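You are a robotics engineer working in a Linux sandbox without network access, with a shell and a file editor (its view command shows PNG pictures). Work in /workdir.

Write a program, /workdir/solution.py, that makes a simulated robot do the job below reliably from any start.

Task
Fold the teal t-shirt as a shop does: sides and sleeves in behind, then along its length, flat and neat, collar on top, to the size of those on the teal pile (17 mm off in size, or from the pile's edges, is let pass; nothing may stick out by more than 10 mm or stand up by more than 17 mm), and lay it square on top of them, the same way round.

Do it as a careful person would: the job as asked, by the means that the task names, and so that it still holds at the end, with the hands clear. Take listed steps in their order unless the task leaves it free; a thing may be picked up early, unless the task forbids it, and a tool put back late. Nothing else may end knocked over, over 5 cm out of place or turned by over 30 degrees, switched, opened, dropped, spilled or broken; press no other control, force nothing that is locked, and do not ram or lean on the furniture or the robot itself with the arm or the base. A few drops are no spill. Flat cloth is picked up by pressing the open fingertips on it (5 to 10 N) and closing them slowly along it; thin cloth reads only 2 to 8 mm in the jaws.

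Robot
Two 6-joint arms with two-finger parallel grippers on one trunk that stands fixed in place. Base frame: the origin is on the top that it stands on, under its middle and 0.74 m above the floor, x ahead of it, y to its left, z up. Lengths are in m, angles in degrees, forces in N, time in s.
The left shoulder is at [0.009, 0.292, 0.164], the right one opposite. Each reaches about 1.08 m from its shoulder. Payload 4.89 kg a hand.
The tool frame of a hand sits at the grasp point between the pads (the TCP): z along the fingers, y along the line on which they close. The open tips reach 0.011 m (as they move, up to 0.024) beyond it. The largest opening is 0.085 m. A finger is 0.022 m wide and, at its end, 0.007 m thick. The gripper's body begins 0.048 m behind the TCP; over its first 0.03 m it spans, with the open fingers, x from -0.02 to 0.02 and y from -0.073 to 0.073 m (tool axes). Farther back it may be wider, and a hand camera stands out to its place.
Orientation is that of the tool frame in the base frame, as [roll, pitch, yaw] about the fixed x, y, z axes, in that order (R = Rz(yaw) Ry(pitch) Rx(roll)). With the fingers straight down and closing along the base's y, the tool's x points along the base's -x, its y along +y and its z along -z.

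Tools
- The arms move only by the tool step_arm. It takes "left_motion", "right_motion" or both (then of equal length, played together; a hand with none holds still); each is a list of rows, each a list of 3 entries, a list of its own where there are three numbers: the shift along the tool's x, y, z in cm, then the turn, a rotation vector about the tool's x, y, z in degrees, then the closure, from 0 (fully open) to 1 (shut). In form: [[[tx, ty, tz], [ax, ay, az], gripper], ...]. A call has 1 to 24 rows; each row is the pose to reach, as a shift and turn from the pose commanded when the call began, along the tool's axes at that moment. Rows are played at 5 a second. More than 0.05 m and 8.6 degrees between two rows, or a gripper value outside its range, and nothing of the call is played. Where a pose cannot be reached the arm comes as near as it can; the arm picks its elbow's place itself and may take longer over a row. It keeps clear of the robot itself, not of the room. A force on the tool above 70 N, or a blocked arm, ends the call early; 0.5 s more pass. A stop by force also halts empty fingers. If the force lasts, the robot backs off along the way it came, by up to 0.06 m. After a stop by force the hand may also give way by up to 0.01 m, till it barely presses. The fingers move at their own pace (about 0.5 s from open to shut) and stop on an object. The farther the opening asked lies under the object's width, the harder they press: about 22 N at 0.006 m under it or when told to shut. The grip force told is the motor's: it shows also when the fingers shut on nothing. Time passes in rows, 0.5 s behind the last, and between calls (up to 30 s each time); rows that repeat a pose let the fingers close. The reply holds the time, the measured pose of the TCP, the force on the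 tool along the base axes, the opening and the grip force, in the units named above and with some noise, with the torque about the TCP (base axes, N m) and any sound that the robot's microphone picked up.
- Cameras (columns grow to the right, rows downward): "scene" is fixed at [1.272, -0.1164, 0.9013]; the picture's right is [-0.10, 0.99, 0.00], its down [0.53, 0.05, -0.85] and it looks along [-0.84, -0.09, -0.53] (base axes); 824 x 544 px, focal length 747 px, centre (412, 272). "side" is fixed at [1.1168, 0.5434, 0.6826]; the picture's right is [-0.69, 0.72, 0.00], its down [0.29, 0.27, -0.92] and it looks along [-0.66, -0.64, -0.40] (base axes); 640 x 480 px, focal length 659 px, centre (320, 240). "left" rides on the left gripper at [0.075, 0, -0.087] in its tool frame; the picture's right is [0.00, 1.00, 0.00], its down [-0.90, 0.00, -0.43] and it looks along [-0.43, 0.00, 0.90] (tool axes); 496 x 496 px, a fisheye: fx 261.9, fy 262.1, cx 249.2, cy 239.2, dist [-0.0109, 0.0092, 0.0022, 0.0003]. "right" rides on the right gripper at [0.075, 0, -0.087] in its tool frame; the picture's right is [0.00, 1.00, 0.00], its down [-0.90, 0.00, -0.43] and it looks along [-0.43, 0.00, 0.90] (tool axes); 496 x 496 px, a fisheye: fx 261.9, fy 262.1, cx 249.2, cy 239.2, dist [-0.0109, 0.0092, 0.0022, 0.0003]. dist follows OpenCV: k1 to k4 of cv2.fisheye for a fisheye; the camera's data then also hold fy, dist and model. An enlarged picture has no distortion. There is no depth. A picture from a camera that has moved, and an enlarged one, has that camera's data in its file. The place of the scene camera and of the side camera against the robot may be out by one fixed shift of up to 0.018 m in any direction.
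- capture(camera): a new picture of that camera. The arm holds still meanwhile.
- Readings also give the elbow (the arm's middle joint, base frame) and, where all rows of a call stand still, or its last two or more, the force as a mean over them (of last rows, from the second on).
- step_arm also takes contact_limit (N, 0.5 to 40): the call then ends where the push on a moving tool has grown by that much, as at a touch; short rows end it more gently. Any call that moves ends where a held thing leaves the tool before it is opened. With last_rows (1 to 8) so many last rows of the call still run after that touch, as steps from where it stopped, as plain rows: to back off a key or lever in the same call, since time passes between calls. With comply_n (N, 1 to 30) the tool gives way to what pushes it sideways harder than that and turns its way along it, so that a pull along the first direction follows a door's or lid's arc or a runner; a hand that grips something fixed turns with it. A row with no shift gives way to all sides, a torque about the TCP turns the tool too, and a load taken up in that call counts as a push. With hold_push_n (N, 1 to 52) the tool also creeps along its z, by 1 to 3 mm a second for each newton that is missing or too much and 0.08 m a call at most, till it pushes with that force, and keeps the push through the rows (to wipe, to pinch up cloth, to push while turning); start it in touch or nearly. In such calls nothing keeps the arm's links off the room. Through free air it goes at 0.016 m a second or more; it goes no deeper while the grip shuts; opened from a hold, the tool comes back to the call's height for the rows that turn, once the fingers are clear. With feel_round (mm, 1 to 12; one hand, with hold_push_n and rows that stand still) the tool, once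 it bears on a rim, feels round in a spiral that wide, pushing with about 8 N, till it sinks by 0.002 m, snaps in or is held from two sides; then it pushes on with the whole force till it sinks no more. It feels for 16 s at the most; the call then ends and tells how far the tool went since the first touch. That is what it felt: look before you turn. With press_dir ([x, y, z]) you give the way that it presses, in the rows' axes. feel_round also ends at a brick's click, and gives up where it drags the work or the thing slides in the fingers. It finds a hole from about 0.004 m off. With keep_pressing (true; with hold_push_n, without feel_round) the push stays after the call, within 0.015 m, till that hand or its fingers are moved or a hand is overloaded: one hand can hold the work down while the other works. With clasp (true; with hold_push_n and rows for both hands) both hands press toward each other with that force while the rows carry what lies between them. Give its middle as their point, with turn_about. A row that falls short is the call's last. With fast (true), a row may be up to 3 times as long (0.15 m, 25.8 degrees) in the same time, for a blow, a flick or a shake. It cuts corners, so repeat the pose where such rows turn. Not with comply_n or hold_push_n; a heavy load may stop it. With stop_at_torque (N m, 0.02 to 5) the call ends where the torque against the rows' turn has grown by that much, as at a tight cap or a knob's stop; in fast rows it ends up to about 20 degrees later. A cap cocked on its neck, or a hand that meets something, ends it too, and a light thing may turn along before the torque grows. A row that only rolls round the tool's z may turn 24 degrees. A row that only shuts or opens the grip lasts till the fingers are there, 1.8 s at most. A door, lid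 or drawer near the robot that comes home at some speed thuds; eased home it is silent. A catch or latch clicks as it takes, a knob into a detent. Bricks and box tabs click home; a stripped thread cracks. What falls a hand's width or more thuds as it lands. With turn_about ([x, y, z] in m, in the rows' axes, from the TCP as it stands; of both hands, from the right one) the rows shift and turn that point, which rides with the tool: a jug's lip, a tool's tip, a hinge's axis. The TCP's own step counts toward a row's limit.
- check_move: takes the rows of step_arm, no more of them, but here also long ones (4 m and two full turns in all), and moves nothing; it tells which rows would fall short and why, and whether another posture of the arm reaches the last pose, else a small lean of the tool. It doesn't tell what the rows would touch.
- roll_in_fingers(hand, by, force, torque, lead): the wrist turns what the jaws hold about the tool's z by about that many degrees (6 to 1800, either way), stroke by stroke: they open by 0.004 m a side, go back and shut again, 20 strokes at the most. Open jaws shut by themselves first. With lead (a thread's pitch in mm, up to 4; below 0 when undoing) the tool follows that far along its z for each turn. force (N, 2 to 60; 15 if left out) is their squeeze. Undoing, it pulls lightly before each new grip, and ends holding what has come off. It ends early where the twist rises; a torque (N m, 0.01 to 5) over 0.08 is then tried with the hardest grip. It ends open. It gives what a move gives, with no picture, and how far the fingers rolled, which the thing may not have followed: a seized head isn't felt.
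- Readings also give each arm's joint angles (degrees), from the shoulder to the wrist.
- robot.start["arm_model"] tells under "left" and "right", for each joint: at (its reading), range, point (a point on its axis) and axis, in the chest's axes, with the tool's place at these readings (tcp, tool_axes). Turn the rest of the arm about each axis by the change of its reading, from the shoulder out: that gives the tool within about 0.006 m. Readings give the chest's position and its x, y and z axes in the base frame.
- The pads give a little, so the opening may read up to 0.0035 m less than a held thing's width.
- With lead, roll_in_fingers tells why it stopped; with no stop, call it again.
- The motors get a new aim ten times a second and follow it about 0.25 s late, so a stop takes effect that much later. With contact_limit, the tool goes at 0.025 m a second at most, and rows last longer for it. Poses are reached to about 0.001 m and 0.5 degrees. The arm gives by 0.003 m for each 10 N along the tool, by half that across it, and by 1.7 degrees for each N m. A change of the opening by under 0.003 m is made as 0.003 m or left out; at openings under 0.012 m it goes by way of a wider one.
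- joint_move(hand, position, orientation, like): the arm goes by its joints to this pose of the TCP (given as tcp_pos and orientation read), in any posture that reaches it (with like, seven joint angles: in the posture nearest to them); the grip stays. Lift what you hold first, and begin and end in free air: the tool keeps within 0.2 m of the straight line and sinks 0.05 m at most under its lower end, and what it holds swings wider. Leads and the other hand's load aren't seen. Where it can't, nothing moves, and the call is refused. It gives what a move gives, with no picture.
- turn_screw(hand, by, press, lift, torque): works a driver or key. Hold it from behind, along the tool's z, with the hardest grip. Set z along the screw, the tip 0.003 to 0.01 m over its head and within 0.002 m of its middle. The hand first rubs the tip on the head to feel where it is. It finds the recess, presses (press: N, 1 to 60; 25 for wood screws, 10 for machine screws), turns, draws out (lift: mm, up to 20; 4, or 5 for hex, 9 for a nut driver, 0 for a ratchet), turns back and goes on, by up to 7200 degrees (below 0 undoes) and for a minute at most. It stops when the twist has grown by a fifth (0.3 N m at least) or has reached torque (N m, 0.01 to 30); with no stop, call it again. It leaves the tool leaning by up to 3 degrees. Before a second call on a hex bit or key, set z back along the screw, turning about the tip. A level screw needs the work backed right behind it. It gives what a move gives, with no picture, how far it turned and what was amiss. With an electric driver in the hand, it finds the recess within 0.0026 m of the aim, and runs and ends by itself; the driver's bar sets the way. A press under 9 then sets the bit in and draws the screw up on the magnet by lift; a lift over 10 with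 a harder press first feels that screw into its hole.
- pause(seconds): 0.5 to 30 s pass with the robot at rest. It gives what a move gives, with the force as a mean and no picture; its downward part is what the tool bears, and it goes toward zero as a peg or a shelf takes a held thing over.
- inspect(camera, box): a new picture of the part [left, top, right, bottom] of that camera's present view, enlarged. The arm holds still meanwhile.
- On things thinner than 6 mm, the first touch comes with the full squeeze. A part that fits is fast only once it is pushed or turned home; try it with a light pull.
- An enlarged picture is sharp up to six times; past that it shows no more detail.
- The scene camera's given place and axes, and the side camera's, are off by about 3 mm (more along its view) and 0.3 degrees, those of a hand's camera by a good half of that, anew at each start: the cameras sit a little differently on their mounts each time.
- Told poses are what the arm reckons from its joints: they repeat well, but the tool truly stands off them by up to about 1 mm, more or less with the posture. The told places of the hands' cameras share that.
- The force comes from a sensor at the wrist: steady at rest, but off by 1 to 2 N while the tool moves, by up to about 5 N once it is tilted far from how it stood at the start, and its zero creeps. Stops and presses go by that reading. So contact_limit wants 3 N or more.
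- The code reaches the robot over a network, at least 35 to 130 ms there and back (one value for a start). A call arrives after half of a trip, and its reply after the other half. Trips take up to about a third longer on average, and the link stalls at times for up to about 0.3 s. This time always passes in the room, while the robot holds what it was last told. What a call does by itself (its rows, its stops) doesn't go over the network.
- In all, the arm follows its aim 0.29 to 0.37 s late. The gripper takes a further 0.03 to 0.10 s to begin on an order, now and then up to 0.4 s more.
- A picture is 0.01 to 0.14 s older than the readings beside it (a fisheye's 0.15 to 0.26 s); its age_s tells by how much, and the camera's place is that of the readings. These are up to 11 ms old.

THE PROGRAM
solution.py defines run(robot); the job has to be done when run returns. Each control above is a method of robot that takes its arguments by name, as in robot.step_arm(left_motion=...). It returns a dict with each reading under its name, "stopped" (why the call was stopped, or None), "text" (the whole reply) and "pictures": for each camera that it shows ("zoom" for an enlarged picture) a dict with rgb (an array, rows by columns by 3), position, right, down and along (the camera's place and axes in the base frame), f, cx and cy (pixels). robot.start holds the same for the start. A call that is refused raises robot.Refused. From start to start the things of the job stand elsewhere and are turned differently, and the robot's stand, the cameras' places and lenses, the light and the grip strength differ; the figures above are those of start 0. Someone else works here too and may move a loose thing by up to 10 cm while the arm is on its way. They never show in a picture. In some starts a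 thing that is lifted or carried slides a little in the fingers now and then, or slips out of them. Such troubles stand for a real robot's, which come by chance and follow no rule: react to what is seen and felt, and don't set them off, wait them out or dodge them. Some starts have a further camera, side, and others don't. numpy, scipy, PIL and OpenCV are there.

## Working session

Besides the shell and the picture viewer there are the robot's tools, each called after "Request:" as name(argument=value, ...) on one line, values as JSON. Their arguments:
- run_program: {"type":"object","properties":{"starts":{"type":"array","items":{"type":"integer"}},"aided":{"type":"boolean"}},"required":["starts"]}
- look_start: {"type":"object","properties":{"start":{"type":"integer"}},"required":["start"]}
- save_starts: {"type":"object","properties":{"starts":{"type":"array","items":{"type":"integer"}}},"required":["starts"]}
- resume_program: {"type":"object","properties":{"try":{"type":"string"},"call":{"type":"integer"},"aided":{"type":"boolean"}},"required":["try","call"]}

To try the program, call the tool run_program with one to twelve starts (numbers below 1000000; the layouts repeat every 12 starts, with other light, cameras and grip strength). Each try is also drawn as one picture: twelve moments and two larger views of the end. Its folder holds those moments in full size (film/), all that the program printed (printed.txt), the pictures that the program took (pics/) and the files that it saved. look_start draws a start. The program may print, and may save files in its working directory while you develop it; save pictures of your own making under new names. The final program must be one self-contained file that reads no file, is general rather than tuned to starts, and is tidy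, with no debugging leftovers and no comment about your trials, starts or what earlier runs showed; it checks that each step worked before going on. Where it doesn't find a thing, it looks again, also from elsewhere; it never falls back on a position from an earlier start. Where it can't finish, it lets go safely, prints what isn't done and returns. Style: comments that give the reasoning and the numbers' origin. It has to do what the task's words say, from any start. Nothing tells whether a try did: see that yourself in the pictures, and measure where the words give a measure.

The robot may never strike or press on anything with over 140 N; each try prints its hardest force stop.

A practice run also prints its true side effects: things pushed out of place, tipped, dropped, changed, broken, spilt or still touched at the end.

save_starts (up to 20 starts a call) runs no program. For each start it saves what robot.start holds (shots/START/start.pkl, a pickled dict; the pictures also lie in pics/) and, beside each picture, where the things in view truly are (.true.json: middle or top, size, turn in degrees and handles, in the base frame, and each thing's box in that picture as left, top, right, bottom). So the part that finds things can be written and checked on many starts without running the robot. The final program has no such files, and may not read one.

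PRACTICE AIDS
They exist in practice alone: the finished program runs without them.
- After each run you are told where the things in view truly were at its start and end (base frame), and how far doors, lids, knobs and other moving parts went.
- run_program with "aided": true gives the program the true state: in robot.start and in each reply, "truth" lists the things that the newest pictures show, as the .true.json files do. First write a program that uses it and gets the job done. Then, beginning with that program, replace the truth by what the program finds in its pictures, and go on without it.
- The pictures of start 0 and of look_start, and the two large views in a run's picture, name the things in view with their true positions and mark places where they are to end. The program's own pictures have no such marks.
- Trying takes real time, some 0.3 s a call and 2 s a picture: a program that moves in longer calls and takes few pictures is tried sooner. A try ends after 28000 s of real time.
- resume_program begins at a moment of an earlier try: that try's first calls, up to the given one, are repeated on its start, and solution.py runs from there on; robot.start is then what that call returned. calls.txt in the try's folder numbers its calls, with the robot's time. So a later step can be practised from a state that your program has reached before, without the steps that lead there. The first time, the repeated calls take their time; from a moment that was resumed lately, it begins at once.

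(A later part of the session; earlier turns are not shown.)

```bash
cd /workdir && sed -n 1,420p src/job.py
```

```text
# ---------------------------------------------------------------- the job

PILE_TOP = 0.042     # two shirts of 0.021 m
WIDTH, LENGTH = 0.185, 0.224      # of the packet aimed at
GRIP = 0.068         # the hands hold the strip and the packet this far from its middle line
STRIP = symmetric(np.array([0.5j * WIDTH, 0.385 + 0.5j * WIDTH, 0.403 + 0.057j, NECK, 0.404 + 0.03j, 0.40 + 0.005j]))
PATS = [x + 1j * y for x in (-0.095, -0.045, 0.005, 0.055) for y in (0.04, -0.04)]


def own(hand, corner):
    """That corner of the pattern on this hand's side, with the collar towards the robot."""
    return corner if hand == 'right' else np.conj(corner)


def bite(place, inward, depth=0.022, like=0.0):
    """A grip on an edge: one finger `depth` in on the cloth, the other 0.008 m off it on the top.

    Deeper bites gather a bunch that stays in the cloth.
    """
    return place + depth * inward, inward, depth + 0.008, like


def parked(hand, work=0j):
    """Out of the way of the other hand, which works at that place."""
    return pose(0.42 + 1j * SIDE[hand] * max(0.5, SIDE[hand] * work.imag + 0.35), 0.3, opening=0.04)


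class Job:
    def __init__(self, robot):
        self.arms = Arms(robot)
        self.pile = None            # its middle and the direction of its collar
        self.front = 0.56           # the top's front edge, or as much of a deeper top as is used
        self.shirt_at = None        # where to look for the shirt first
        self.pile_top = PILE_TOP
        self.chance = np.random.default_rng(0)      # so that a grip that failed is not tried over and over

    # ------------------------------------------------------------ looking

    def look(self, centre, half, z=0.003, holder=None, height=0.38):
        """A view of the top around `centre` from straight above; the other arm goes out of the way."""
        arms = self.arms
        if holder:
            hand = OTHER[holder]
        else:       # near the middle the hand that is farther in looks, so that the arms do not cross
            hand = min(HANDS, key=lambda h: arms.place(h).real - 1.5 * SIDE[h] * centre.imag)
        # The camera sits 0.075 m on the robot's side of the fingers.
        above = pose(np.clip(centre.real, 0.2, 0.42) + 0.08 + 1j * centre.imag, height, opening=0.04)
        rise = {h: arms.moved(h, up=max(0, 0.14 - arms.height(h))) for h in HANDS}
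        ways = {hand: [rise[hand], above]}
        if not holder and abs(arms.place(OTHER[hand]) - parked(OTHER[hand])[:2] @ [1, 1j]) > 0.02:
            middle = (rise[OTHER[hand]] + parked(OTHER[hand])) / 2
            ways = {hand: [rise[hand], rise[hand] + pose(0j, 0.05), above],
                    OTHER[hand]: [rise[OTHER[hand]], middle, parked(OTHER[hand])]}
        arms.move(ways)
        wide = arms.picture(hand)
        u, v, _ = project(wide, centre + np.array([half, -half, np.conj(half), -np.conj(half)]), z)
        last = wide['rgb'].shape[0] - 1
        box = [int(np.clip(edge, 0, last)) for edge in (u.min(), v.min(), u.max(), v.max())]
        self.pictures = [wide, arms.picture(hand, box)]
        return View(self.pictures, z, centre, half + 0.06 + 0.1j)

    def survey(self):
        """Look over the whole top from both hands; returns their wide pictures."""
        arms = self.arms
        arms.move({hand: [arms.moved(hand, up=max(0, 0.2 - arms.height(hand))),
                          pose(0.4 + 0.34j * SIDE[hand], 0.38, opening=0.04)] for hand in HANDS})
        return [arms.picture(hand) for hand in HANDS]

    def pile_box(self, margin=0.0):
        middle, turn = self.pile
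        return middle + turn * (PILE_BOX + margin * (np.sign(PILE_BOX.real) + 1j * np.sign(PILE_BOX.imag)))

    def look_at_pile(self):
        """Measure the pile closely; someone may have moved it by 0.1 m since it was last seen."""
        for shift in (0, 0.08, -0.1j, 0.1j):
            self.look(self.pile[0] + shift, 0.16 + 0.16j, self.pile_top, height=0.3)
            if self.update_pile(self.pictures):
                log_pile(self)  #D
                return
        raise Trouble('the pile is not to be seen')

    def update_pile(self, pictures):
        seen = find_piles(View(pictures, self.pile_top - 0.003, self.pile[0], 0.24 + 0.24j))
        seen = [pile for pile in seen if abs(pile[0] - self.pile[0]) < 0.14]
        if seen:
            self.pile = min(seen, key=lambda pile: abs(pile[0] - self.pile[0]))
        return bool(seen)

    def get_bearings(self):
        """Find the pile, the top's front edge and the shirt."""
        pictures = self.survey()
        for place in (None, 0.3 + 0j, 0.3 + 0.62j, 0.3 - 0.62j):
            if place is not None:
                self.look(place, 0.25 + 0.25j)
                pictures.append(self.pictures[0])
            piles = [pile for picture in pictures
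                     for pile in find_piles(View([picture], PILE_TOP - 0.003, 0.35 + 0j, 0.35 + 0.9j, 0.002))]
            if piles:
                break
        else:
            raise Trouble('no pile was found')
        self.pile = piles[0]
        views = [View([picture], 0.0, 0.35 + 0j, 0.35 + 0.9j, 0.002) for picture in pictures]
        self.front = min([0.56] + [edge for edge in (front_edge(view, 0) for view in views) if edge])
        self.locate_shirt(views)
        log('bearings', self.pile, self.front, self.shirt_at, self.work_y())  #D

    def shirt_outlines(self, view):
        """The outlines of cloth in the view, without the pile (its lower shirt stands out a little)."""
        pile = view.inside(view.covered_by(self.pile_box(0.015), PILE_TOP))
        return view.outlines(view.cloth() & ~pile, 0.008)

    def locate_shirt(self, views):
        lines = [line for view in views for line in self.shirt_outlines(view)]
        if not lines:
            raise Trouble('the shirt is not to be seen')
        self.shirt_at = max(lines, key=area).mean()

    def look_at_shirt(self, z=0.003, half=0.25 + 0.27j, holder=None, height=0.38):
        """The view and the outline of the shirt, which is searched for if it has gone."""
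        for again in (False, True, True):
            if again:
                self.locate_shirt([View([picture], 0.0, 0.35 + 0j, 0.35 + 0.9j, 0.002) for picture in self.survey()])
            view = self.look(self.shirt_at, half, z, holder, height)
            self.update_pile(self.pictures[:1])
            lines = self.shirt_outlines(view)
            if lines:
                line = min(lines, key=lambda line: abs(line.mean() - self.shirt_at))
                log_view(self, view, line)  #D
                if holder or abs(line.mean() - self.shirt_at) < 0.15:
                    return view, Outline(line)
            elif holder:
                break
        raise Trouble('the shirt is not where it should be')

    def work_y(self):
        """The y nearest the middle at which the spread shirt clears the pile by a finger's room."""
        hem = self.front - 0.02
        room = np.r_[hem - SHIRT[::8], hem + SLEEVE.imag * np.array([1j, -1j])]
        box = self.pile_box()
        return next((y for y in np.arange(0, 0.2, 0.01) * -np.sign(self.pile[0].imag)
                     if distance_to(box, room + 1j * y).min() > 0.045), -0.2 * np.sign(self.pile[0].imag))

    # ------------------------------------------------------------ spreading the shirt

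    def take_loose_corner(self, outline):
        """Pinch a corner that sticks out of the heap, clear of the pile; returns the hand."""
        centre = outline.points.mean()
        corners = outline.corners() + [(place, way(centre - place), 180) for place in outline.points[::25]]
        corners = [corner for corner in corners if corner[0].real < self.front - 0.015
                   and distance_to(self.pile_box(), corner[0])[0] > 0.07 and abs(corner[0]) > 0.1]
        corners.sort(key=lambda corner: corner[2] / 2000 - abs(corner[0] - centre) + self.chance.uniform(0, 0.01)
                     + max(0, 0.2 - abs(corner[0].real + 1j * abs(corner[0].imag) - BASE)))
        for place, inward, _ in corners:
            for hand in ('right', 'left'):
                grip = bite(place, inward)
                if SIDE[hand] * place.imag > -0.14 and len(grips(hand, *grip)[0]):
                    self.arms.move({OTHER[hand]: parked(OTHER[hand], place)})
                    self.arms.pinch({hand: grip}, hover=0.13)
                    return hand
        raise Trouble('no corner of the shirt can be reached')

    def lay_tail(self, holder):
        """Hang the shirt from one hand and lay its tail down in a line towards that hand's side."""
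        arms, hand, side = self.arms, OTHER[holder], SIDE[holder]
        tail = 0.36 + 1j * (self.work_y() - 0.16 * side)
        # No two corners are more than 0.5 m apart, so at 0.56 m the shirt hangs free. Going down
        # as fast as along lays it out without dragging.
        hung = pose(tail, 0.56)
        arms.move({holder: [arms.moved(holder, up=max(0, 0.3 - arms.height(holder))), hung, hung, hung],
                   hand: [parked(hand), pose(tail + 0.06 - 0.36j * side, 0.3, opening=0.04)]})
        arms.move({holder: [pose(tail + 0.02j * side, 0.5), pose(tail + 0.1j * side, 0.44),
                            pose(tail + 0.38j * side, 0.18, lean=-20j * side)]}, step=[0.03, 0.04, 0.047])
        self.shirt_at = tail - 0.03 + 0.05j * side

    def take_far_end(self, holder):
        """With the other hand, pinch what hangs lowest from this one: a sleeve's tip or a hem corner."""
        arms, hand = self.arms, OTHER[holder]
        self.lay_tail(holder)
        _, outline = self.look_at_shirt(half=0.17 + 0.2j, holder=holder, height=0.3)
        line = outline.points
        i = np.argmax(np.abs(line - arms.place(holder)))
        inward = way(way(line[(i + 14) % len(line)] - line[i]) + way(line[i - 14] - line[i])
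                     + 0.3 * way(line.mean() - line[i]))
        arms.pinch({hand: bite(line[i], inward)})

    def pair(self, x, z, span, lean=0.0):
        """Poses for both hands side by side over the work place."""
        return {hand: pose(x + 1j * (self.y + SIDE[hand] * span / 2), z, lean=complex(lean)) for hand in HANDS}

    def follow(self, *pairs, **options):
        self.arms.move({hand: [pair[hand] for pair in pairs] for hand in HANDS}, **options)

    def hang_taut(self):
        """Lift the shirt with both hands and spread them till it is just taut; returns their span."""
        arms, self.y = self.arms, self.work_y()
        span = min(0.44, norm(arms.pose['left'][:3] - arms.pose['right'][:3]))
        self.follow({hand: arms.moved(hand, up=0.05) for hand in HANDS}, *[self.pair(0.36, 0.4, span)] * 4)

        def pull():
            return (arms.force('right') - arms.force('left'))[1]
        slack = pull()
        while span < 0.55:
            span += 0.02
            self.follow(*[self.pair(0.36, 0.4, span)] * 3)
            log('span', span, pull() - slack)  #D
            if pull() - slack > 2:      # the two readings part by about 4 N for 0.015 m of stretch
                log('taut', span, pull() - slack)  #D
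                return span - (pull() - slack) / 270 - 0.004
        raise Trouble('a hand has lost the shirt')

    def take_far_corners(self, outline):
        """Get hold of two corners that are as far apart as the shirt allows; returns their span."""
        hand = self.take_loose_corner(outline)
        for _ in range(3):
            self.take_far_end(hand)
            span = self.hang_taut()
            if span > 0.43:
                return span
            self.arms.move({hand: [self.arms.moved(hand, by * 1j * SIDE[hand], opening=0.04) for by in (0, 0.1)]})
            hand = OTHER[hand]
        raise Trouble('the shirt is tangled')

    def lay_outwards(self, span):
        """Lay the shirt down with the hands going away from the robot; they keep hold."""
        end = self.front - 0.035
        start = max(0.22, end - 0.31)
        self.follow(*[self.pair(start, 0.37, span)] * 4)
        self.follow(self.pair(start + 0.02, 0.29, span, -10), self.pair(end, 0.012, span, -20), step=[0.03, 0.04])
        self.shirt_at = end - 0.17 + 1j * self.y

    def lay_by_sleeves(self):
        """Lay the shirt, held by both sleeves, on its face with the collar towards the robot.

        The shoulders hang down from between the hands and would end under the shirt. So the hands
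        go back a little as they come down; that leaves a pleat, which is then drawn out.
        """
        span, hem = self.hang_taut() - 0.02, self.front
        self.follow(*[self.pair(hem, 0.39, span, -20)] * 4)
        self.follow(self.pair(hem - 0.025, 0.325, span, -20), self.pair(hem - 0.205, 0.16, span, -25),
                    self.pair(hem - 0.135, 0.011, span, -25), step=[0.025, 0.035, 0.03])
        self.arms.let_go({hand: 1j * SIDE[hand] for hand in HANDS})
        self.shirt_at = hem - 0.17 + 1j * self.y
        self.draw_out(self.look_at_shirt()[1].points)

    def draw_out(self, line):
        """Pinch both shoulders and draw them towards the robot till the hem follows by 0.025 m."""
        middle, spots = (line.imag.min() + line.imag.max()) / 2, {}
        for hand in HANDS:
            edge = line[np.abs(line.imag - middle - 0.085 * SIDE[hand]) < 0.004]
            if not len(edge):
                raise Trouble('the shirt did not spread')
            spots[hand] = bite(edge[np.argmin(edge.real)], 1 + 0j, like=-90.0 * SIDE[hand])
        self.arms.pinch(spots)
        hem = min(line.real.max() - 0.03, self.front - 0.02)
        goals = {hand: max(0.115, hem - 0.39) + 1j * (self.y + 0.085 * SIDE[hand]) - self.arms.place(hand) for hand in HANDS}
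        self.arms.move({hand: [self.arms.moved(hand, part * by, up) for part, up in ((0.2, 0.02), (0.85, 0.02), (1, 0.008))]
                        for hand, by in goals.items()}, step=0.025)
        self.arms.let_go(dict.fromkeys(HANDS, -1), 0.018)
        self.shirt_at = hem - 0.21 + 1j * self.y

    def take_sleeves(self, span, keeper, face_up=False):
        """From a hold on two far corners, get each sleeve's tip into its own hand.

        Held by a sleeve and the opposite hem corner, the shirt lies down folded once, with the
        other sleeve flat on the robot's side. If its print is down, the held sleeve is in the
        right hand for the job. `keeper` is a hand known to hold a sleeve, or None.
        """
        arms = self.arms
        for _ in range(5):
            self.lay_outwards(span)
            held = {hand: arms.place(hand) for hand in HANDS}
            arms.let_go({hand: 1j * SIDE[hand] for hand in HANDS if hand != keeper})
            if keeper:
                arms.move({keeper: arms.moved(keeper, lean=-10 - 30j * SIDE[keeper])})
            view, outline = self.look_at_shirt(holder=keeper, height=0.34)

            def expected(left, right, corner):
                turn = way((held['right'] - held['left']) / (right - left))
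                origin = (held['left'] + held['right'] - turn * (left + right)) / 2
                return Corner(outline, corner, origin, turn, 0.13, 0.19)

            def again(hand, inward):
                return bite(outline.outermost(held[hand], -inward, 0.06) or held[hand], inward)
            sleeves = {'left': expected(np.conj(SLEEVE), HEM, SLEEVE),
                       'right': expected(np.conj(HEM), SLEEVE, np.conj(SLEEVE))}
            hems = {hand: expected(SLEEVE, np.conj(SLEEVE), np.conj(own(OTHER[hand], HEM))) for hand in HANDS}
            hand = keeper or max(HANDS, key=lambda h: max(sleeves[h].score, hems[h].score))
            free, sleeve, hem = OTHER[hand], sleeves[hand], hems[hand]
            face_up = face_up or view.shows_print(outline.points)
            log('diagonal', keeper, [c.score for c in (*sleeves.values(), *hems.values())], face_up)  #D
            if hem.score > max(0.7, sleeve.score + 0.1):        # held by both sleeves
                grips = {free: bite(hem.place, hem.inward)}
                arms.pinch(grips if keeper else {**grips, hand: again(hand, -1j * SIDE[hand])})
            elif sleeve.score > 0.65 and not face_up:
                grips = {free: bite(sleeve.place, sleeve.inward)}
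                arms.pinch(grips if keeper else {**grips, hand: again(hand, heading(-110 * SIDE[hand]))})
                return
            else:
                if keeper:
                    arms.let_go({keeper: 1j * SIDE[keeper]})
                if sleeve.score <= 0.65:
                    raise Trouble('no sleeve came to lie flat')
                arms.move({free: [arms.moved(free, up=0.05), parked(free)]})       # print up: the sleeves must change hands
                arms.pinch({hand: bite(sleeve.place, sleeve.inward)})
                self.take_far_end(hand)
            keeper, span, face_up = hand, self.hang_taut(), False
        raise Trouble('the sleeves could not be told apart')

    def spread(self):
        """Get the shirt flat on its face, collar towards the robot; returns its origin, turn and outline."""
        arms, self.y = self.arms, self.work_y()
        for _ in range(V.get('rounds', 6)):
            view, outline = self.look_at_shirt()
            origin, turn, fit = fit_shirt(outline)
            tips, hems, necks = ({hand: Corner(outline, own(hand, corner), origin, turn, 0.06) for hand in HANDS}
                                 for corner in (SLEEVE, HEM, NECK))
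            good = [hand for hand in HANDS if tips[hand].score > 0.7]
            laid, face_up = fit > 0.5 and abs(degrees(-turn)) < 35, view.shows_print(outline.points)
            log('lie', fit, degrees(-turn), laid, face_up, [[c.score for c in d.values()] for d in (tips, hems, necks)], area(outline.points) / area(SHIRT))  #D
            found = min(tip.score for tip in tips.values()) > 0.4 and min(hem.score for hem in hems.values()) > 0.7
            if laid and found and not face_up:
                if len(good) == 2 and min(neck.score for neck in necks.values()) > 0.7:
                    origin, collar = (np.mean([corner.place for corner in pair.values()]) for pair in (hems, necks))
                    log('length', abs(collar - origin), origin)  #D
                    if abs(collar - origin) > 0.405:        # no pleat is left
                        return origin, way(collar - origin), outline
                arms.pinch({hand: bite(tips[hand].place, -turn * own(hand, 1j)) for hand in HANDS})
            elif laid and good and hems[OTHER[good[0]]].score > 0.5:
                keeper, hem = good[0], hems[OTHER[good[0]]]
                arms.pinch({keeper: bite(tips[keeper].place, tips[keeper].inward),
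                            OTHER[keeper]: bite(hem.place, hem.inward)})
                self.take_sleeves(self.hang_taut(), keeper, face_up)
            else:
                self.take_sleeves(self.take_far_corners(outline), None)
            self.lay_by_sleeves()
        raise Trouble('the shirt did not come to lie flat')

    # ------------------------------------------------------------ folding

    def roll_over(self, goals, clearance, level, slide=0.03):
        """Draw the held edges to their goals low over the shirt, and let go at height `level`.

        Kept low, the flap stays taut and the fold rolls along; from a high arc it falls in pleats.
        """
        arms = self.arms
        shift = {hand: goal - arms.place(hand) for hand, goal in goals.items()}
        arms.move({hand: [arms.moved(hand, part * by, up) for part, up in (
            (min(0.2, clearance / abs(by)), clearance), (0.75, clearance + 0.7 * level), (1, level))]
            for hand, by in shift.items()}, step=0.028)
        arms.let_go({hand: way(by) for hand, by in shift.items()}, slide)

    def fold_sides(self, origin, turn, outline):
        """Fold each side in with its sleeve; returns the origin, turn and outline of the strip.

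        After each fold the frame is fitted to the folds made so far, so that the second comes
        parallel to the first and the strip's width away from it.
        """
        done = np.abs(STRIP.imag) < 0.07
        for hand in HANDS:
            outward = turn * own(hand, 1j)
            tip, hem = (Corner(outline, own(hand, corner), origin, turn, 0.06) for corner in (SLEEVE, HEM))
            log('side', tip.score, hem.score)  #D
            if tip.score < 0.55 or hem.score < 0.55:
                raise Trouble('a side of the shirt does not lie flat')
            spots = {hand: bite(tip.place, -outward, 0.018),        # the hem's grip: a finger's half width up
                     OTHER[hand]: bite(hem.place + 0.013 * turn, -outward, 0.018)}
            self.arms.pinch(spots, hover=0.06)
            # To the mirror image in the fold line; the cloth held came from half a bite farther out.
            self.roll_over({h: spot[0] - outward * (2 * ((spot[0] - origin) / outward).real - WIDTH + 0.008)
                            for h, spot in spots.items()}, 0.03, 0.008)
            self.shirt_at = origin + 0.21 * turn
            _, outline = self.look_at_shirt()
            log_edges('side', outline, origin, turn)  #D
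            done |= own(hand, STRIP).imag > 0
            origin, turn, off = outline.fit(STRIP[done], tangents(STRIP)[done], origin, turn, (0.04, 0.03, 0.02, 0.012, 0.012))
            log_edges('refit', outline, origin, turn)  #D
        local = (outline.points - origin) / turn
        log('strip', agreement(off), off.max(), np.ptp(local.real), np.ptp(local.imag))  #D
        if np.ptp(local.imag) > WIDTH + V.get('lax', 0.02) or np.ptp(local.real) < 0.39:
            raise Trouble('the sides are not folded in neatly')
        return origin, turn, outline

    # ------------------------------------------------------------ onto the pile

    def slide(self, hand, spot, opening, height, force, motions):
        """Press the open fingertips on `spot` and take what lies under them along over the smooth top.

        `motions` lists (place, angle) for that spot to pass through. Returns whether there was room.
        """
        arms, turned = self.arms, motions[-1][1]
        tracks = [np.array([pose(place, height + 0.011 * abs(np.sin(np.radians(tilt))), yaw + angle, tilt * heading(yaw + angle), opening)
                            for place, angle in ((spot, 0), *motions)])
                  for tilt in (0, -12, 12, -24, 24) for yaw in -turned / 2 + SIDE[hand] * np.array([-20, -45, 0, -70, 20, 45, -110])]
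        track = next((track for track in tracks if arm_rods(hand, np.r_[track, track + pose(0j, 0.07)])[1].max() < 1e-6), None)
        if track is None:
            return False
        arms.move({OTHER[hand]: parked(OTHER[hand], motions[-1][0])})
        arms.press(hand, track[0], force)
        arms.move({hand: track[1:] + pose(0j, arms.height(hand) - track[0][2])}, step=0.03, exact=len(motions))
        arms.move({hand: arms.moved(hand, up=0.08)})
        return True

    def swing_strip(self, origin, turn):
        """Turn the strip by its collar end till its hem points to the pile's side; returns its origin and turn.

        Pulled sideways at one end it swings about a point 0.15 m from the other and hardly bends.
        """
        side = np.sign(self.home[0].imag)
        pivot, angle = origin + 0.15 * turn, degrees(-1j * side / turn)
        arc = [(pivot + 0.235 * turn * heading(a), a) for a in np.linspace(0, angle, 7)[1:]]
        end = min(arc[-1][0].real, self.front - 0.16) - 1j * side * (V.get('hem_y', 0.08) + 0.385)
        if not self.slide('left' if side < 0 else 'right', origin + 0.385 * turn, 0.04, 0.008, 4, arc + [(end, angle)]):
            raise Trouble('there is no room to turn the shirt')
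        return end + 0.385j * side, -1j * side

    def slide_pile(self, middle, turn, height):
        """Slide and turn the pile to there; it turns on the first two thirds of the way."""
        start, angle = self.pile[0], degrees(turn / self.pile[1])
        motions = [(start + part * (middle - start), min(1, 1.5 * part) * angle * V.get('lag', 1.05)) for part in np.arange(1, 7) / 6]
```

```bash
cd /workdir && sed -n 420,540p src/job.py; echo ------; cat dev/keys.py dev/debug.py dev/var.py; echo -----; cat dev/x0.py dev/x1.py; cat dev/rep.py dev/vs.py dev/mont.py; ls runs | tail -20; tail -30 runs/028_start0/calls.txt
```

```text
        motions = [(start + part * (middle - start), min(1, 1.5 * part) * angle * V.get('lag', 1.05)) for part in np.arange(1, 7) / 6]
        hands = sorted(HANDS, key=lambda hand: -SIDE[hand] * self.home[0].imag)
        if not any(self.slide(hand, start, WIDEST, height, 5, motions) for hand in hands):
            raise Trouble('there is no room to slide the pile')
        self.pile = (middle, turn)

    def look_at_strip(self, origin, turn):
        self.shirt_at = origin + 0.21 * turn
        _, outline = self.look_at_shirt()
        origin, turn, off = outline.fit(STRIP, tangents(STRIP), origin, turn, (0.06, 0.04, 0.03, 0.02, 0.012, 0.012))
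        log_edges('strip', outline, origin, turn); log('fit', agreement(off), off.max())  #D
        return origin, turn, outline

    def across(self, direction):
        """For each hand the way to its side of something that lies along y: the one on the pile's side works nearer the robot."""
        outward = 1j * direction * np.sign((1j * direction).real)
        return {hand: -outward * SIDE[hand] * np.sign(self.home[0].imag) for hand in HANDS}

    def take_end(self, outline, origin, outward, spread, depth):
        """Pinch that end of the strip which points `outward` with both hands, `spread` from its middle line."""
        local, spots = (outline.points - origin) / outward, {}
        for hand, across in self.across(outward).items():
            edge = local.real[np.abs(local.imag - spread * (across / outward).imag) < 0.004].max()
            # The cameras point away from each other.
            spots[hand] = bite(origin + edge * outward + spread * across, -outward, depth, -180.0 * SIDE[hand] * (across.real > 0))
        self.arms.pinch(spots, 0.004)

    def over_pile(self, path, **options):
        """Move both hands through (distance from the pile's fold end, height above the pile, spread, lean)."""
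        middle, turn = self.pile
        self.arms.move({hand: [pose(middle + turn * (ahead - PILE_HALF.real) + spread * across, PILE_TOP + up, self.arms.pose[hand][3], -lean * turn)
                               for ahead, up, spread, lean in path] for hand, across in self.across(turn).items()}, **options)

    def lay_hem_on_pile(self, origin, turn, outline):
        self.take_end(outline, origin, -turn, GRIP, 0.022)
        self.over_pile([(-0.03, 0.04, GRIP, 0), (0.02, 0.14, GRIP, 0), (0.05, 0.175, GRIP, 0)], step=0.025)
        self.over_pile([(V.get('hem', 0.18), 0.008, GRIP, 0)], step=0.02)
        self.arms.let_go(dict.fromkeys(HANDS, self.pile[1]), 0.018)

    def fold_collar_over(self):
        middle, turn = self.pile
        self.shirt_at = middle - 0.2 * turn
        view, outline = self.look_at_shirt()
        log_pile(self); shots(self, (*xy(middle - 0.1 * turn), 0.03), 0.25)  #D
        top, neck = STRIP.real > 0.3, ((middle - outline.points) / turn).real.max()
        origin, along, _ = outline.fit(STRIP[top], tangents(STRIP)[top], middle - turn * (neck - NECK.real), -turn)
        log_edges('foot', outline, origin, along); log('neck from edge', neck - PILE_HALF.real)  #D
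        G = V.get('G', 0.075)
        self.take_end(outline, origin, along, G, V.get('depth', 0.024))
        self.over_pile([(s, z, G + g, lean) for s, z, g, lean in V['up']], step=0.025)
        shots(self, self.arms.pose['left'][:3] / 2 + self.arms.pose['right'][:3] / 2 - [0, 0, 0.08], 0.2)  #D
        self.over_pile([(s, z, G + g, lean) for s, z, g, lean in V['down']], step=0.02)
        shots(self, (*xy(middle), 0.05))  #D
        self.arms.let_go(dict.fromkeys(HANDS, turn), 0.018)

    def pat(self, spots):
        """Press the folded shirt flat at the given places on the pile, with both open fingertips across it."""
        middle, turn = self.pile
        hand = 'left' if middle.imag > 0 else 'right'
        yaw = (degrees(turn) + 90 + 20 * SIDE[hand]) % 180 - 90 - 20 * SIDE[hand]
        self.arms.move({OTHER[hand]: parked(OTHER[hand])})
        taps = [pose(middle + turn * spot, PILE_TOP + up - drawn_back(WIDEST), yaw, opening=WIDEST)
                for spot in spots for up in (0.055, V.get('pat', 0.012), V.get('pat', 0.012), V.get('pat', 0.012), 0.055, 0.055)]
        self.arms.move({hand: [taps[0] + pose(0j, 0.03)] + taps + [taps[-1] + pose(0j, 0.05)]})

    def place(self, origin, turn):
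        self.home = self.pile
        origin, turn, _ = self.look_at_strip(*self.swing_strip(origin, turn))
        goal = (origin - turn * (PILE_HALF.real + 0.05), -turn)
        for _ in range(3):
            self.slide_pile(*goal, PILE_TOP + 0.006)
            self.look_at_pile()
            if abs(self.pile[0] - goal[0]) < 0.015 and abs(degrees(self.pile[1] / goal[1])) < 6:
                break
        self.lay_hem_on_pile(*self.look_at_strip(origin, turn))
        self.fold_collar_over()
        final(self)  #D
        self.pat(PATS)
        final(self)  #D
        V['tries'] = 0  #D
        self.slide_pile(*self.home, PILE_TOP + 0.02)
        final(self)  #D

    def recover(self):
        """Let go of everything; a shirt that hangs from a hand is laid down on the work place first."""
        arms = self.arms
        for _ in range(3):
            try:
                holder = next((hand for hand in HANDS if arms.holds(hand) and arms.height(hand) > 0.04), None)
                free = [hand for hand in HANDS if hand != holder]
                arms.move({hand: [arms.moved(hand, opening=0.04),
                                  arms.moved(hand, up=max(0, 0.16 - arms.height(hand)), opening=0.04)] for hand in free})
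                if not holder:
                    return
                self.lay_tail(holder)
                arms.move({holder: arms.moved(holder, -0.05j * SIDE[holder], -0.15)})
            except Trouble as trouble:
                log('TROUBLE in recover', trouble)  #D

    def run(self):
        self.get_bearings()
        for _ in range(V.get('tries', 3)):
            try:
                self.place(*self.fold_sides(*self.spread())[:2])
                return
            except Trouble as trouble:
                log('TROUBLE', trouble)  #D
                self.recover()
                if not V['tries'] or self.arms.reply['clock'] > V['until']: return  #D


def run(robot):
    debug_start(robot)  #D
    Job(robot).run()
------
KEYS={(0.56, 0.08, 0.34, 0.58, -0.46, 0.35): 0, (0.47, 0.08, 0.35, 0.56, -0.37, 0.29): 1, (0.46, 0.1, 0.36, 0.54, -0.32, 0.32): 2, (0.38, -0.06, 0.33, 0.38, -0.48, 0.37): 3, (0.53, 0.59, 0.3, 0.39, 0.04, 0.35): 4, (0.47, -0.09, 0.27, 0.42, -0.53, 0.27): 5, (0.52, 0.22, 0.35, 0.52, -0.2, 0.33): 6, (0.4, 0.55, 0.3, 0.47, 0.05, 0.3): 7, (0.55, 0.13, 0.32, 0.47, -0.38, 0.33): 8, (0.56, 0.26, 0.3, 0.51, -0.24, 0.26): 9, (0.55, 0.28, 0.35, 0.52, -0.21, 0.27): 10, (0.6, 0.16, 0.28, 0.53, -0.32, 0.28): 11, (0.64, 0.1, 0.27, 0.58, -0.43, 0.36): 12, (0.54, 0.14, 0.32, 0.68, -0.44, 0.28): 13, (0.56, 0.07, 0.31, 0.52, -0.39, 0.35): 14, (0.56, -0.05, 0.32, 0.4, -0.51, 0.3): 15, (0.42, 0.5, 0.28, 0.47, 0.0, 0.26): 16, (0.47, -0.09, 0.32, 0.37, -0.48, 0.28): 17, (0.5, 0.25, 0.35, 0.6, -0.3, 0.33): 18, (0.42, 0.44, 0.36, 0.47, 0.01, 0.27): 19, (0.54, 0.16, 0.27, 0.64, -0.46, 0.32): 20, (0.49, 0.26, 0.3, 0.53, -0.19, 0.32): 21, (0.53, 0.17, 0.36, 0.52, -0.21, 0.37): 22, (0.55, 0.11, 0.29, 0.54, -0.33, 0.35): 23, (0.54, 0.15, 0.26, 0.65, -0.48, 0.27): 24, (0.55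, 0.12, 0.26, 0.52, -0.33, 0.28): 25, (0.55, 0.09, 0.31, 0.61, -0.49, 0.32): 26, (0.38, -0.05, 0.34, 0.42, -0.53, 0.27): 27, (0.48, 0.53, 0.34, 0.39, 0.03, 0.34): 28, (0.39, -0.01, 0.37, 0.41, -0.6, 0.33): 29, (0.52, 0.21, 0.34, 0.61, -0.24, 0.34): 30, (0.44, 0.59, 0.33, 0.38, 0.07, 0.28): 31, (0.6, 0.13, 0.26, 0.52, -0.37, 0.28): 32, (0.53, 0.19, 0.36, 0.54, -0.16, 0.36): 33, (0.65, 0.29, 0.3, 0.63, -0.35, 0.28): 34, (0.64, 0.09, 0.29, 0.61, -0.35, 0.34): 35, (0.62, 0.19, 0.3, 0.61, -0.37, 0.37): 36, (0.55, 0.13, 0.3, 0.53, -0.42, 0.36): 37, (0.55, 0.09, 0.35, 0.49, -0.28, 0.29): 38, (0.39, -0.03, 0.34, 0.45, -0.57, 0.33): 39}
def start_no(robot):
    p=np.array(robot.start['left_tcp_pos']+robot.start['right_tcp_pos']); k=min(KEYS,key=lambda k:np.abs(p-k).max())
    return KEYS[k] if np.abs(p-k).max()<0.008 else -1
import time, traceback
V={}; _N=[0,time.time()]
def _f(x):
    if isinstance(x,(complex,np.complexfloating)): return '%.3f%+.3fj'%(x.real,x.imag)
    if isinstance(x,(float,np.floating)): return '%.3f'%x if abs(x)<10 else '%.1f'%x
    if isinstance(x,(list,tuple,np.ndarray)): return '('+' '.join(map(_f,x))+')'
    return str(x)
def log(*a):
    with open('log.txt','a') as o: o.write(' '.join(map(_f,a))+'\n')
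def log_step(s,aims,missed):
    R=s.reply; _N.append(0); del _N[3:]
    log('  step',len(next(iter(aims.values()))),'t',R['clock'],'real',round(time.time()-_N[1]),R['stopped'] or '','err',missed,*[(h[0],R[h+'_tcp_pos'],np.round(s.force(h),1).tolist().__repr__(),'%.4f'%s.width(h)) for h in aims],'top',[t['top_z'] for t in R.get('truth') or [] if t['name']=='teal t-shirt'])
    if missed>0.01 or R['stopped']: log('TEXT',[l[:200] for l in R['text'].split('\n') if 'short' in l])
def truth(job,name='teal t-shirt'):
    return [t for t in (getattr(job.arms,'seen',None) or []) if t['name']==name]
def log_view(job,view,line):
    im=np.ascontiguousarray(view.rgb[:,:,::-1]); _N[0]+=1
    cv2.polylines(im,[view.cells(line)],True,(0,255,255),1)
    for t in truth(job):
        log('TRUTH view',_N[0],'t',job.arms.reply['clock'],t['own_corners'],t['neck'],'top',t['top_z'],'open',t['lies_open'],'rect',[abs(complex(*t['corners'][k][:2])-complex(*t['corners'][k+1][:2])) for k in(0,1)])
        for k,p in enumerate(t['own_corners']+[t['neck']]): cv2.putText(im,str(k),tuple(map(int,view.cells(np.array([complex(*p[:2])]))[0]+[-5,5])),0,0.5,(0,0,255),2)
    if not truth(job): log('view',_N[0],'t',job.arms.reply['clock'])
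    cv2.imwrite('v%02d.jpg'%_N[0],im,[cv2.IMWRITE_JPEG_QUALITY,92])
def log_pile(job):
    log('pile',job.pile[0],degrees(job.pile[1]),[(t['centre'],t['yaw']+90) for t in truth(job,'folded teal t-shirt')])
def log_edges(name,outline,o,r):
    L=(outline.points-o)/r; out=[]
    for s in np.arange(0.02,L.real.max()-0.03,0.04):
        k=np.abs(L.real-s)<0.004
        if k.any(): out.append('%d/%d'%(L.imag[k].min()*1e3,L.imag[k].max()*1e3))
    ends=['%d/%d'%(L.real[k].min()*1e3,L.real[k].max()*1e3) for t in(-0.08,-0.05,0,0.05,0.08) for k in[np.abs(L.imag-t)<0.004] if k.any()]
    log('EDGES',name,o,degrees(r),'sides',*out,'ends',*ends)
def shots(job,c,r=0.17):
    for cam,pic in _CAMS.items():
        u,v,_=project(pic,np.array([complex(c[0],c[1])]),c[2]); u,v=u.item(),v.item(); k=r*pic['f']/norm(np.array(c)-pic['position']); H,W=pic['rgb'].shape[:2]
        box=[int(max(0,u-k)),int(max(0,v-k*0.8)),int(min(W-1,u+k)),int(min(H-1,v+k*0.8))]
        if box[2]-box[0]>40 and box[3]-box[1]>40:
            p=job.arms.picture(cam,box); _N[0]+=1; cv2.imwrite('s%02d.jpg'%_N[0],p['rgb'][:,:,::-1])
    for t in truth(job): log('TRUTH shot',_N[0],'top',t['top_z'])
_CAMS={}
def debug_start(robot):
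    for c in('scene','side'):
        if c in robot.start.get('pictures',{}): _CAMS[c]=robot.start['pictures'][c]
    V.update(variants(robot)); log('V',V)
_run=run
def run(robot):
    try: _run(robot)
    except Exception: log(traceback.format_exc())
def log_placed(job,view):
    T=sorted(truth(job,'folded teal t-shirt'),key=lambda t:-t['centre'][2]); m,r=(complex(*T[0]['centre'][:2]),heading(T[0]['yaw']+90)) if T else job.pile
    log_edges('placed',Outline(view.outlines(view.cloth(),0.01)[0]),m-r*PILE_HALF.real,r)
    for t in truth(job): log('FINAL top',t['top_z'],'corners',[(complex(*c[:2])-m)/r for c in t['corners']],'own',[(complex(*c[:2])-m)/r for c in t['own_corners']],'pile moved',(m-job.pile[0])/r)
def final(j):
    view=j.look(j.pile[0],0.16+0.16j,PILE_TOP+0.012,height=0.3)
    log_view(j,view,view.outlines(view.cloth(),0.01)[0]); log_placed(j,view)
    shots(j,(*xy(j.pile[0]),0.05))
def variants(robot):
    try: n=start_no(robot)
    except Exception: n=0
    return dict(n=n,tries=4,rounds=4,until=180,lax=0.05,scoop=1,
      up=[(-0.14,0.05,0,-10),(-0.05,0.16,0.003,0),(0.02,0.2,0.005,10)],
      down=[(0.12,0.125,0.005,25),(0.2,0.02,0.005,30)])
-----
def setup(robot,pile,front=0.56,cams=('scene','side')):
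    V.update(variants(robot)); V['scoop']=1
    j=Job(robot); j.pile=j.home=pile; j.front=front
    for c in cams:
        try: _CAMS[c]=j.arms.picture(c)
        except robot.Refused: pass
    return j
def run(robot):
    try: go(robot)
    except Exception: log(traceback.format_exc())
def setup(robot,pile,front=0.56,cams=('scene','side')):
    V.update(variants(robot)); V['scoop']=1
    j=Job(robot); j.pile=j.home=pile; j.front=front
    for c in cams:
        try: _CAMS[c]=j.arms.picture(c)
        except robot.Refused: pass
    return j
def run(robot):
    try: go(robot)
    except Exception: log(traceback.format_exc())
def go(robot):
    j=setup(robot,(0.38-0.281j,-1+0j)); a=j.arms
    j.pat=lambda s:0
    _s=j.slide_pile
    j.slide_pile=lambda m,t,h: _s(m,t,h) if h<0.05 else 0
    global final
    _f=final; c=[0]
    def final(j):
        c[0]+=1
        if c[0]==1: _f(j)
    j.place(0.517+0.11j,-1+0j)
class Ed:
    def __init__(s,f): s.f='/workdir/src/'+f; s.s=open(s.f).read()
    def rep(s,a,b):
        assert s.s.count(a)==1,(a,s.s.count(a)); s.s=s.s.replace(a,b); s.save()
    def cut(s,a,z,b):
        assert s.s.count(a)==1,(a,s.s.count(a)); i=s.s.index(a); j=s.s.index(z,i+1); s.s=s.s[:i]+b+s.s[j:]; s.save()
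    def save(s): open(s.f,'w').write(s.s)
"""python3 dev/vs.py TAG height pattern [starts] [cols] -> tmp/a.png"""
import cv2,numpy as np,glob,sys,re
tag=sys.argv[1]; h=int(sys.argv[2]); pat=sys.argv[3]; only=sys.argv[4].split(',') if len(sys.argv)>4 and sys.argv[4]!='all' else None
Wd=int(sys.argv[5]) if len(sys.argv)>5 else 1900
rows=[]
for d in sorted(glob.glob(f'/workdir/runs/{tag}*'),key=lambda d:int(re.findall(r'\d+',d)[-1])):
    n=d.split('start')[-1]
    if only and n not in only: continue
    fs=sorted(glob.glob(d+'/'+pat),key=lambda f:int(re.findall(r'\d+',f)[-1])); row=[]
    for f in fs:
        im=cv2.imread(f); im=cv2.resize(im,(int(im.shape[1]*h/im.shape[0]),h),interpolation=cv2.INTER_AREA); cv2.putText(im,n+' '+f.split('/')[-1][:-4],(3,14),0,0.5,(0,0,255),2)
        if sum(i.shape[1] for i in row)+im.shape[1]>Wd: rows.append(np.hstack(row)); row=[]
        row.append(im)
    if row: rows.append(np.hstack(row))
W=max(r.shape[1] for r in rows)
out=np.vstack([np.pad(r,((0,0),(0,W-r.shape[1]),(0,0))) for r in rows]); cv2.imwrite('/workdir/tmp/a.png',out); print(out.shape)
import sys,cv2,numpy as np,os,glob
def mont(files,out,cols=3,h=496):
    ims=[]
    for f in files:
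        im=cv2.imread(f); im=cv2.resize(im,(int(im.shape[1]*h/im.shape[0]),h),interpolation=cv2.INTER_AREA)
        cv2.putText(im,os.path.basename(f)[:-4],(4,16),0,0.5,(0,0,255),1); ims.append(im)
    rows=[np.hstack(ims[i:i+cols]) for i in range(0,len(ims),cols)]
    W=max(r.shape[1] for r in rows)
    cv2.imwrite(out,np.vstack([np.pad(r,((0,0),(0,W-r.shape[1]),(0,0))) for r in rows]))
if __name__=='__main__':
    mont(sys.argv[3:],'/workdir/tmp/a.png',int(sys.argv[1]),int(sys.argv[2]))
021_start3
021_start8
022_start0
022_start1
022_start10
022_start11
022_start2
022_start3
022_start4
022_start5
022_start6
022_start7
022_start8
022_start9
023_start0
024_start0
025_start0
026_start0
027_start0
028_start0
120 225.0 s step_arm
121 228.1 s step_arm
122 231.1 s step_arm
123 232.8 s step_arm
124 238.4 s step_arm
125 239.6 s step_arm
126 239.7 s capture
127 239.8 s inspect
128 240.0 s inspect
129 240.2 s inspect
130 245.6 s step_arm
131 246.6 s step_arm
132 247.6 s step_arm
133 249.3 s step_arm
134 250.7 s step_arm
135 251.7 s step_arm
136 252.6 s step_arm
137 254.4 s step_arm
138 258.2 s step_arm
139 258.3 s inspect
140 258.5 s inspect
141 262.1 s step_arm
142 262.2 s inspect
143 262.3 s inspect
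144 263.9 s step_arm
145 268.9 s step_arm
146 269.0 s capture
147 269.3 s inspect
148 269.4 s inspect
149 269.6 s inspect
```

```bash
cd /workdir && python3 dev/vs.py 028 380 '[sv][0-9]*.jpg' all 1900 && grep -v '  step' runs/028_start0/log.txt | cut -c1-330 | tail -40; cat runs/028_start0/printed.txt | head
```

```text
(1520, 1656, 3)
TRUTH view 1 t 193.3 ((0.445 0.084 0.011) (0.369 0.084 0.018) (0.398 0.400 0.014) (0.336 0.389 0.008)) (0.369 0.498 0.003) top 0.036 open 0.550 rect (0.434 0.148)
EDGES strip 0.412+0.082j 97.6 sides -94/92 -95/95 -96/97 -96/98 -96/98 -97/97 -95/97 -96/98 -97/97 -96/93 ends -13/407 -10/422 -8/418 -8/429 -7/415
fit 0.697 0.021
pile 0.449-0.080j -82.7 (((0.445 -0.082 0.031) -83.0) ((0.450 -0.093 0.010) -85.0))
TRUTH view 2 t 214.5 ((0.445 0.084 0.011) (0.369 0.084 0.018) (0.398 0.400 0.014) (0.336 0.389 0.008)) (0.369 0.498 0.003) top 0.036 open 0.550 rect (0.434 0.148)
EDGES strip 0.413+0.081j 97.7 sides -94/92 -95/95 -96/97 -96/97 -96/98 -97/97 -95/96 -96/97 -97/96 -95/93 ends -13/408 -9/422 -8/418 -8/430 -6/416
fit 0.704 0.021
pinched ((left 0.004 7.400) (right 0.004 7.900))
TRUTH view 3 t 239.6 ((0.486 -0.150 0.057) (0.416 -0.153 0.061) (0.439 0.155 0.014) (0.378 0.144 0.008)) (0.410 0.254 0.002) top 0.061 open 0.530 rect (0.417 0.150)
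pile 0.446-0.082j -82.8 (((0.445 -0.083 0.031) -84.0) ((0.449 -0.095 0.010) -86.0))
TRUTH shot 5 top 0.061
EDGES foot 0.426-0.148j 93.2 sides -107/88 -104/93 -100/95 -97/96 -91/94 ends 199/393 197/411 194/401 190/413 187/393
neck from edge 0.238
pinched ((left 0.003 7.700) (right 0.000 6.300))
pinched ((right 0.005 6.600))
TRUTH shot 7 top 0.258
TRUTH shot 9 top 0.086
TRUTH view 10 t 268.9 ((0.489 -0.151 0.051) (0.421 -0.149 0.058) (0.405 -0.099 0.050) (0.486 -0.052 0.055)) (0.478 -0.176 0.046) top 0.080 open 0.290 rect (0.198 0.194)
EDGES placed 0.433+0.031j -84.0 sides -99/101 -95/104 -94/111 -91/112 -86/105 ends 0/210 -3/212 -8/209 -8/214 -9/211
FINAL top 0.080 corners (0.079+0.096j -0.119+0.094j -0.109-0.100j 0.097-0.082j) own (0.072+0.037j 0.063-0.031j 0.012-0.041j -0.027+0.044j) pile moved 0.001-0.002j
TRUTH shot 12 top 0.080
```

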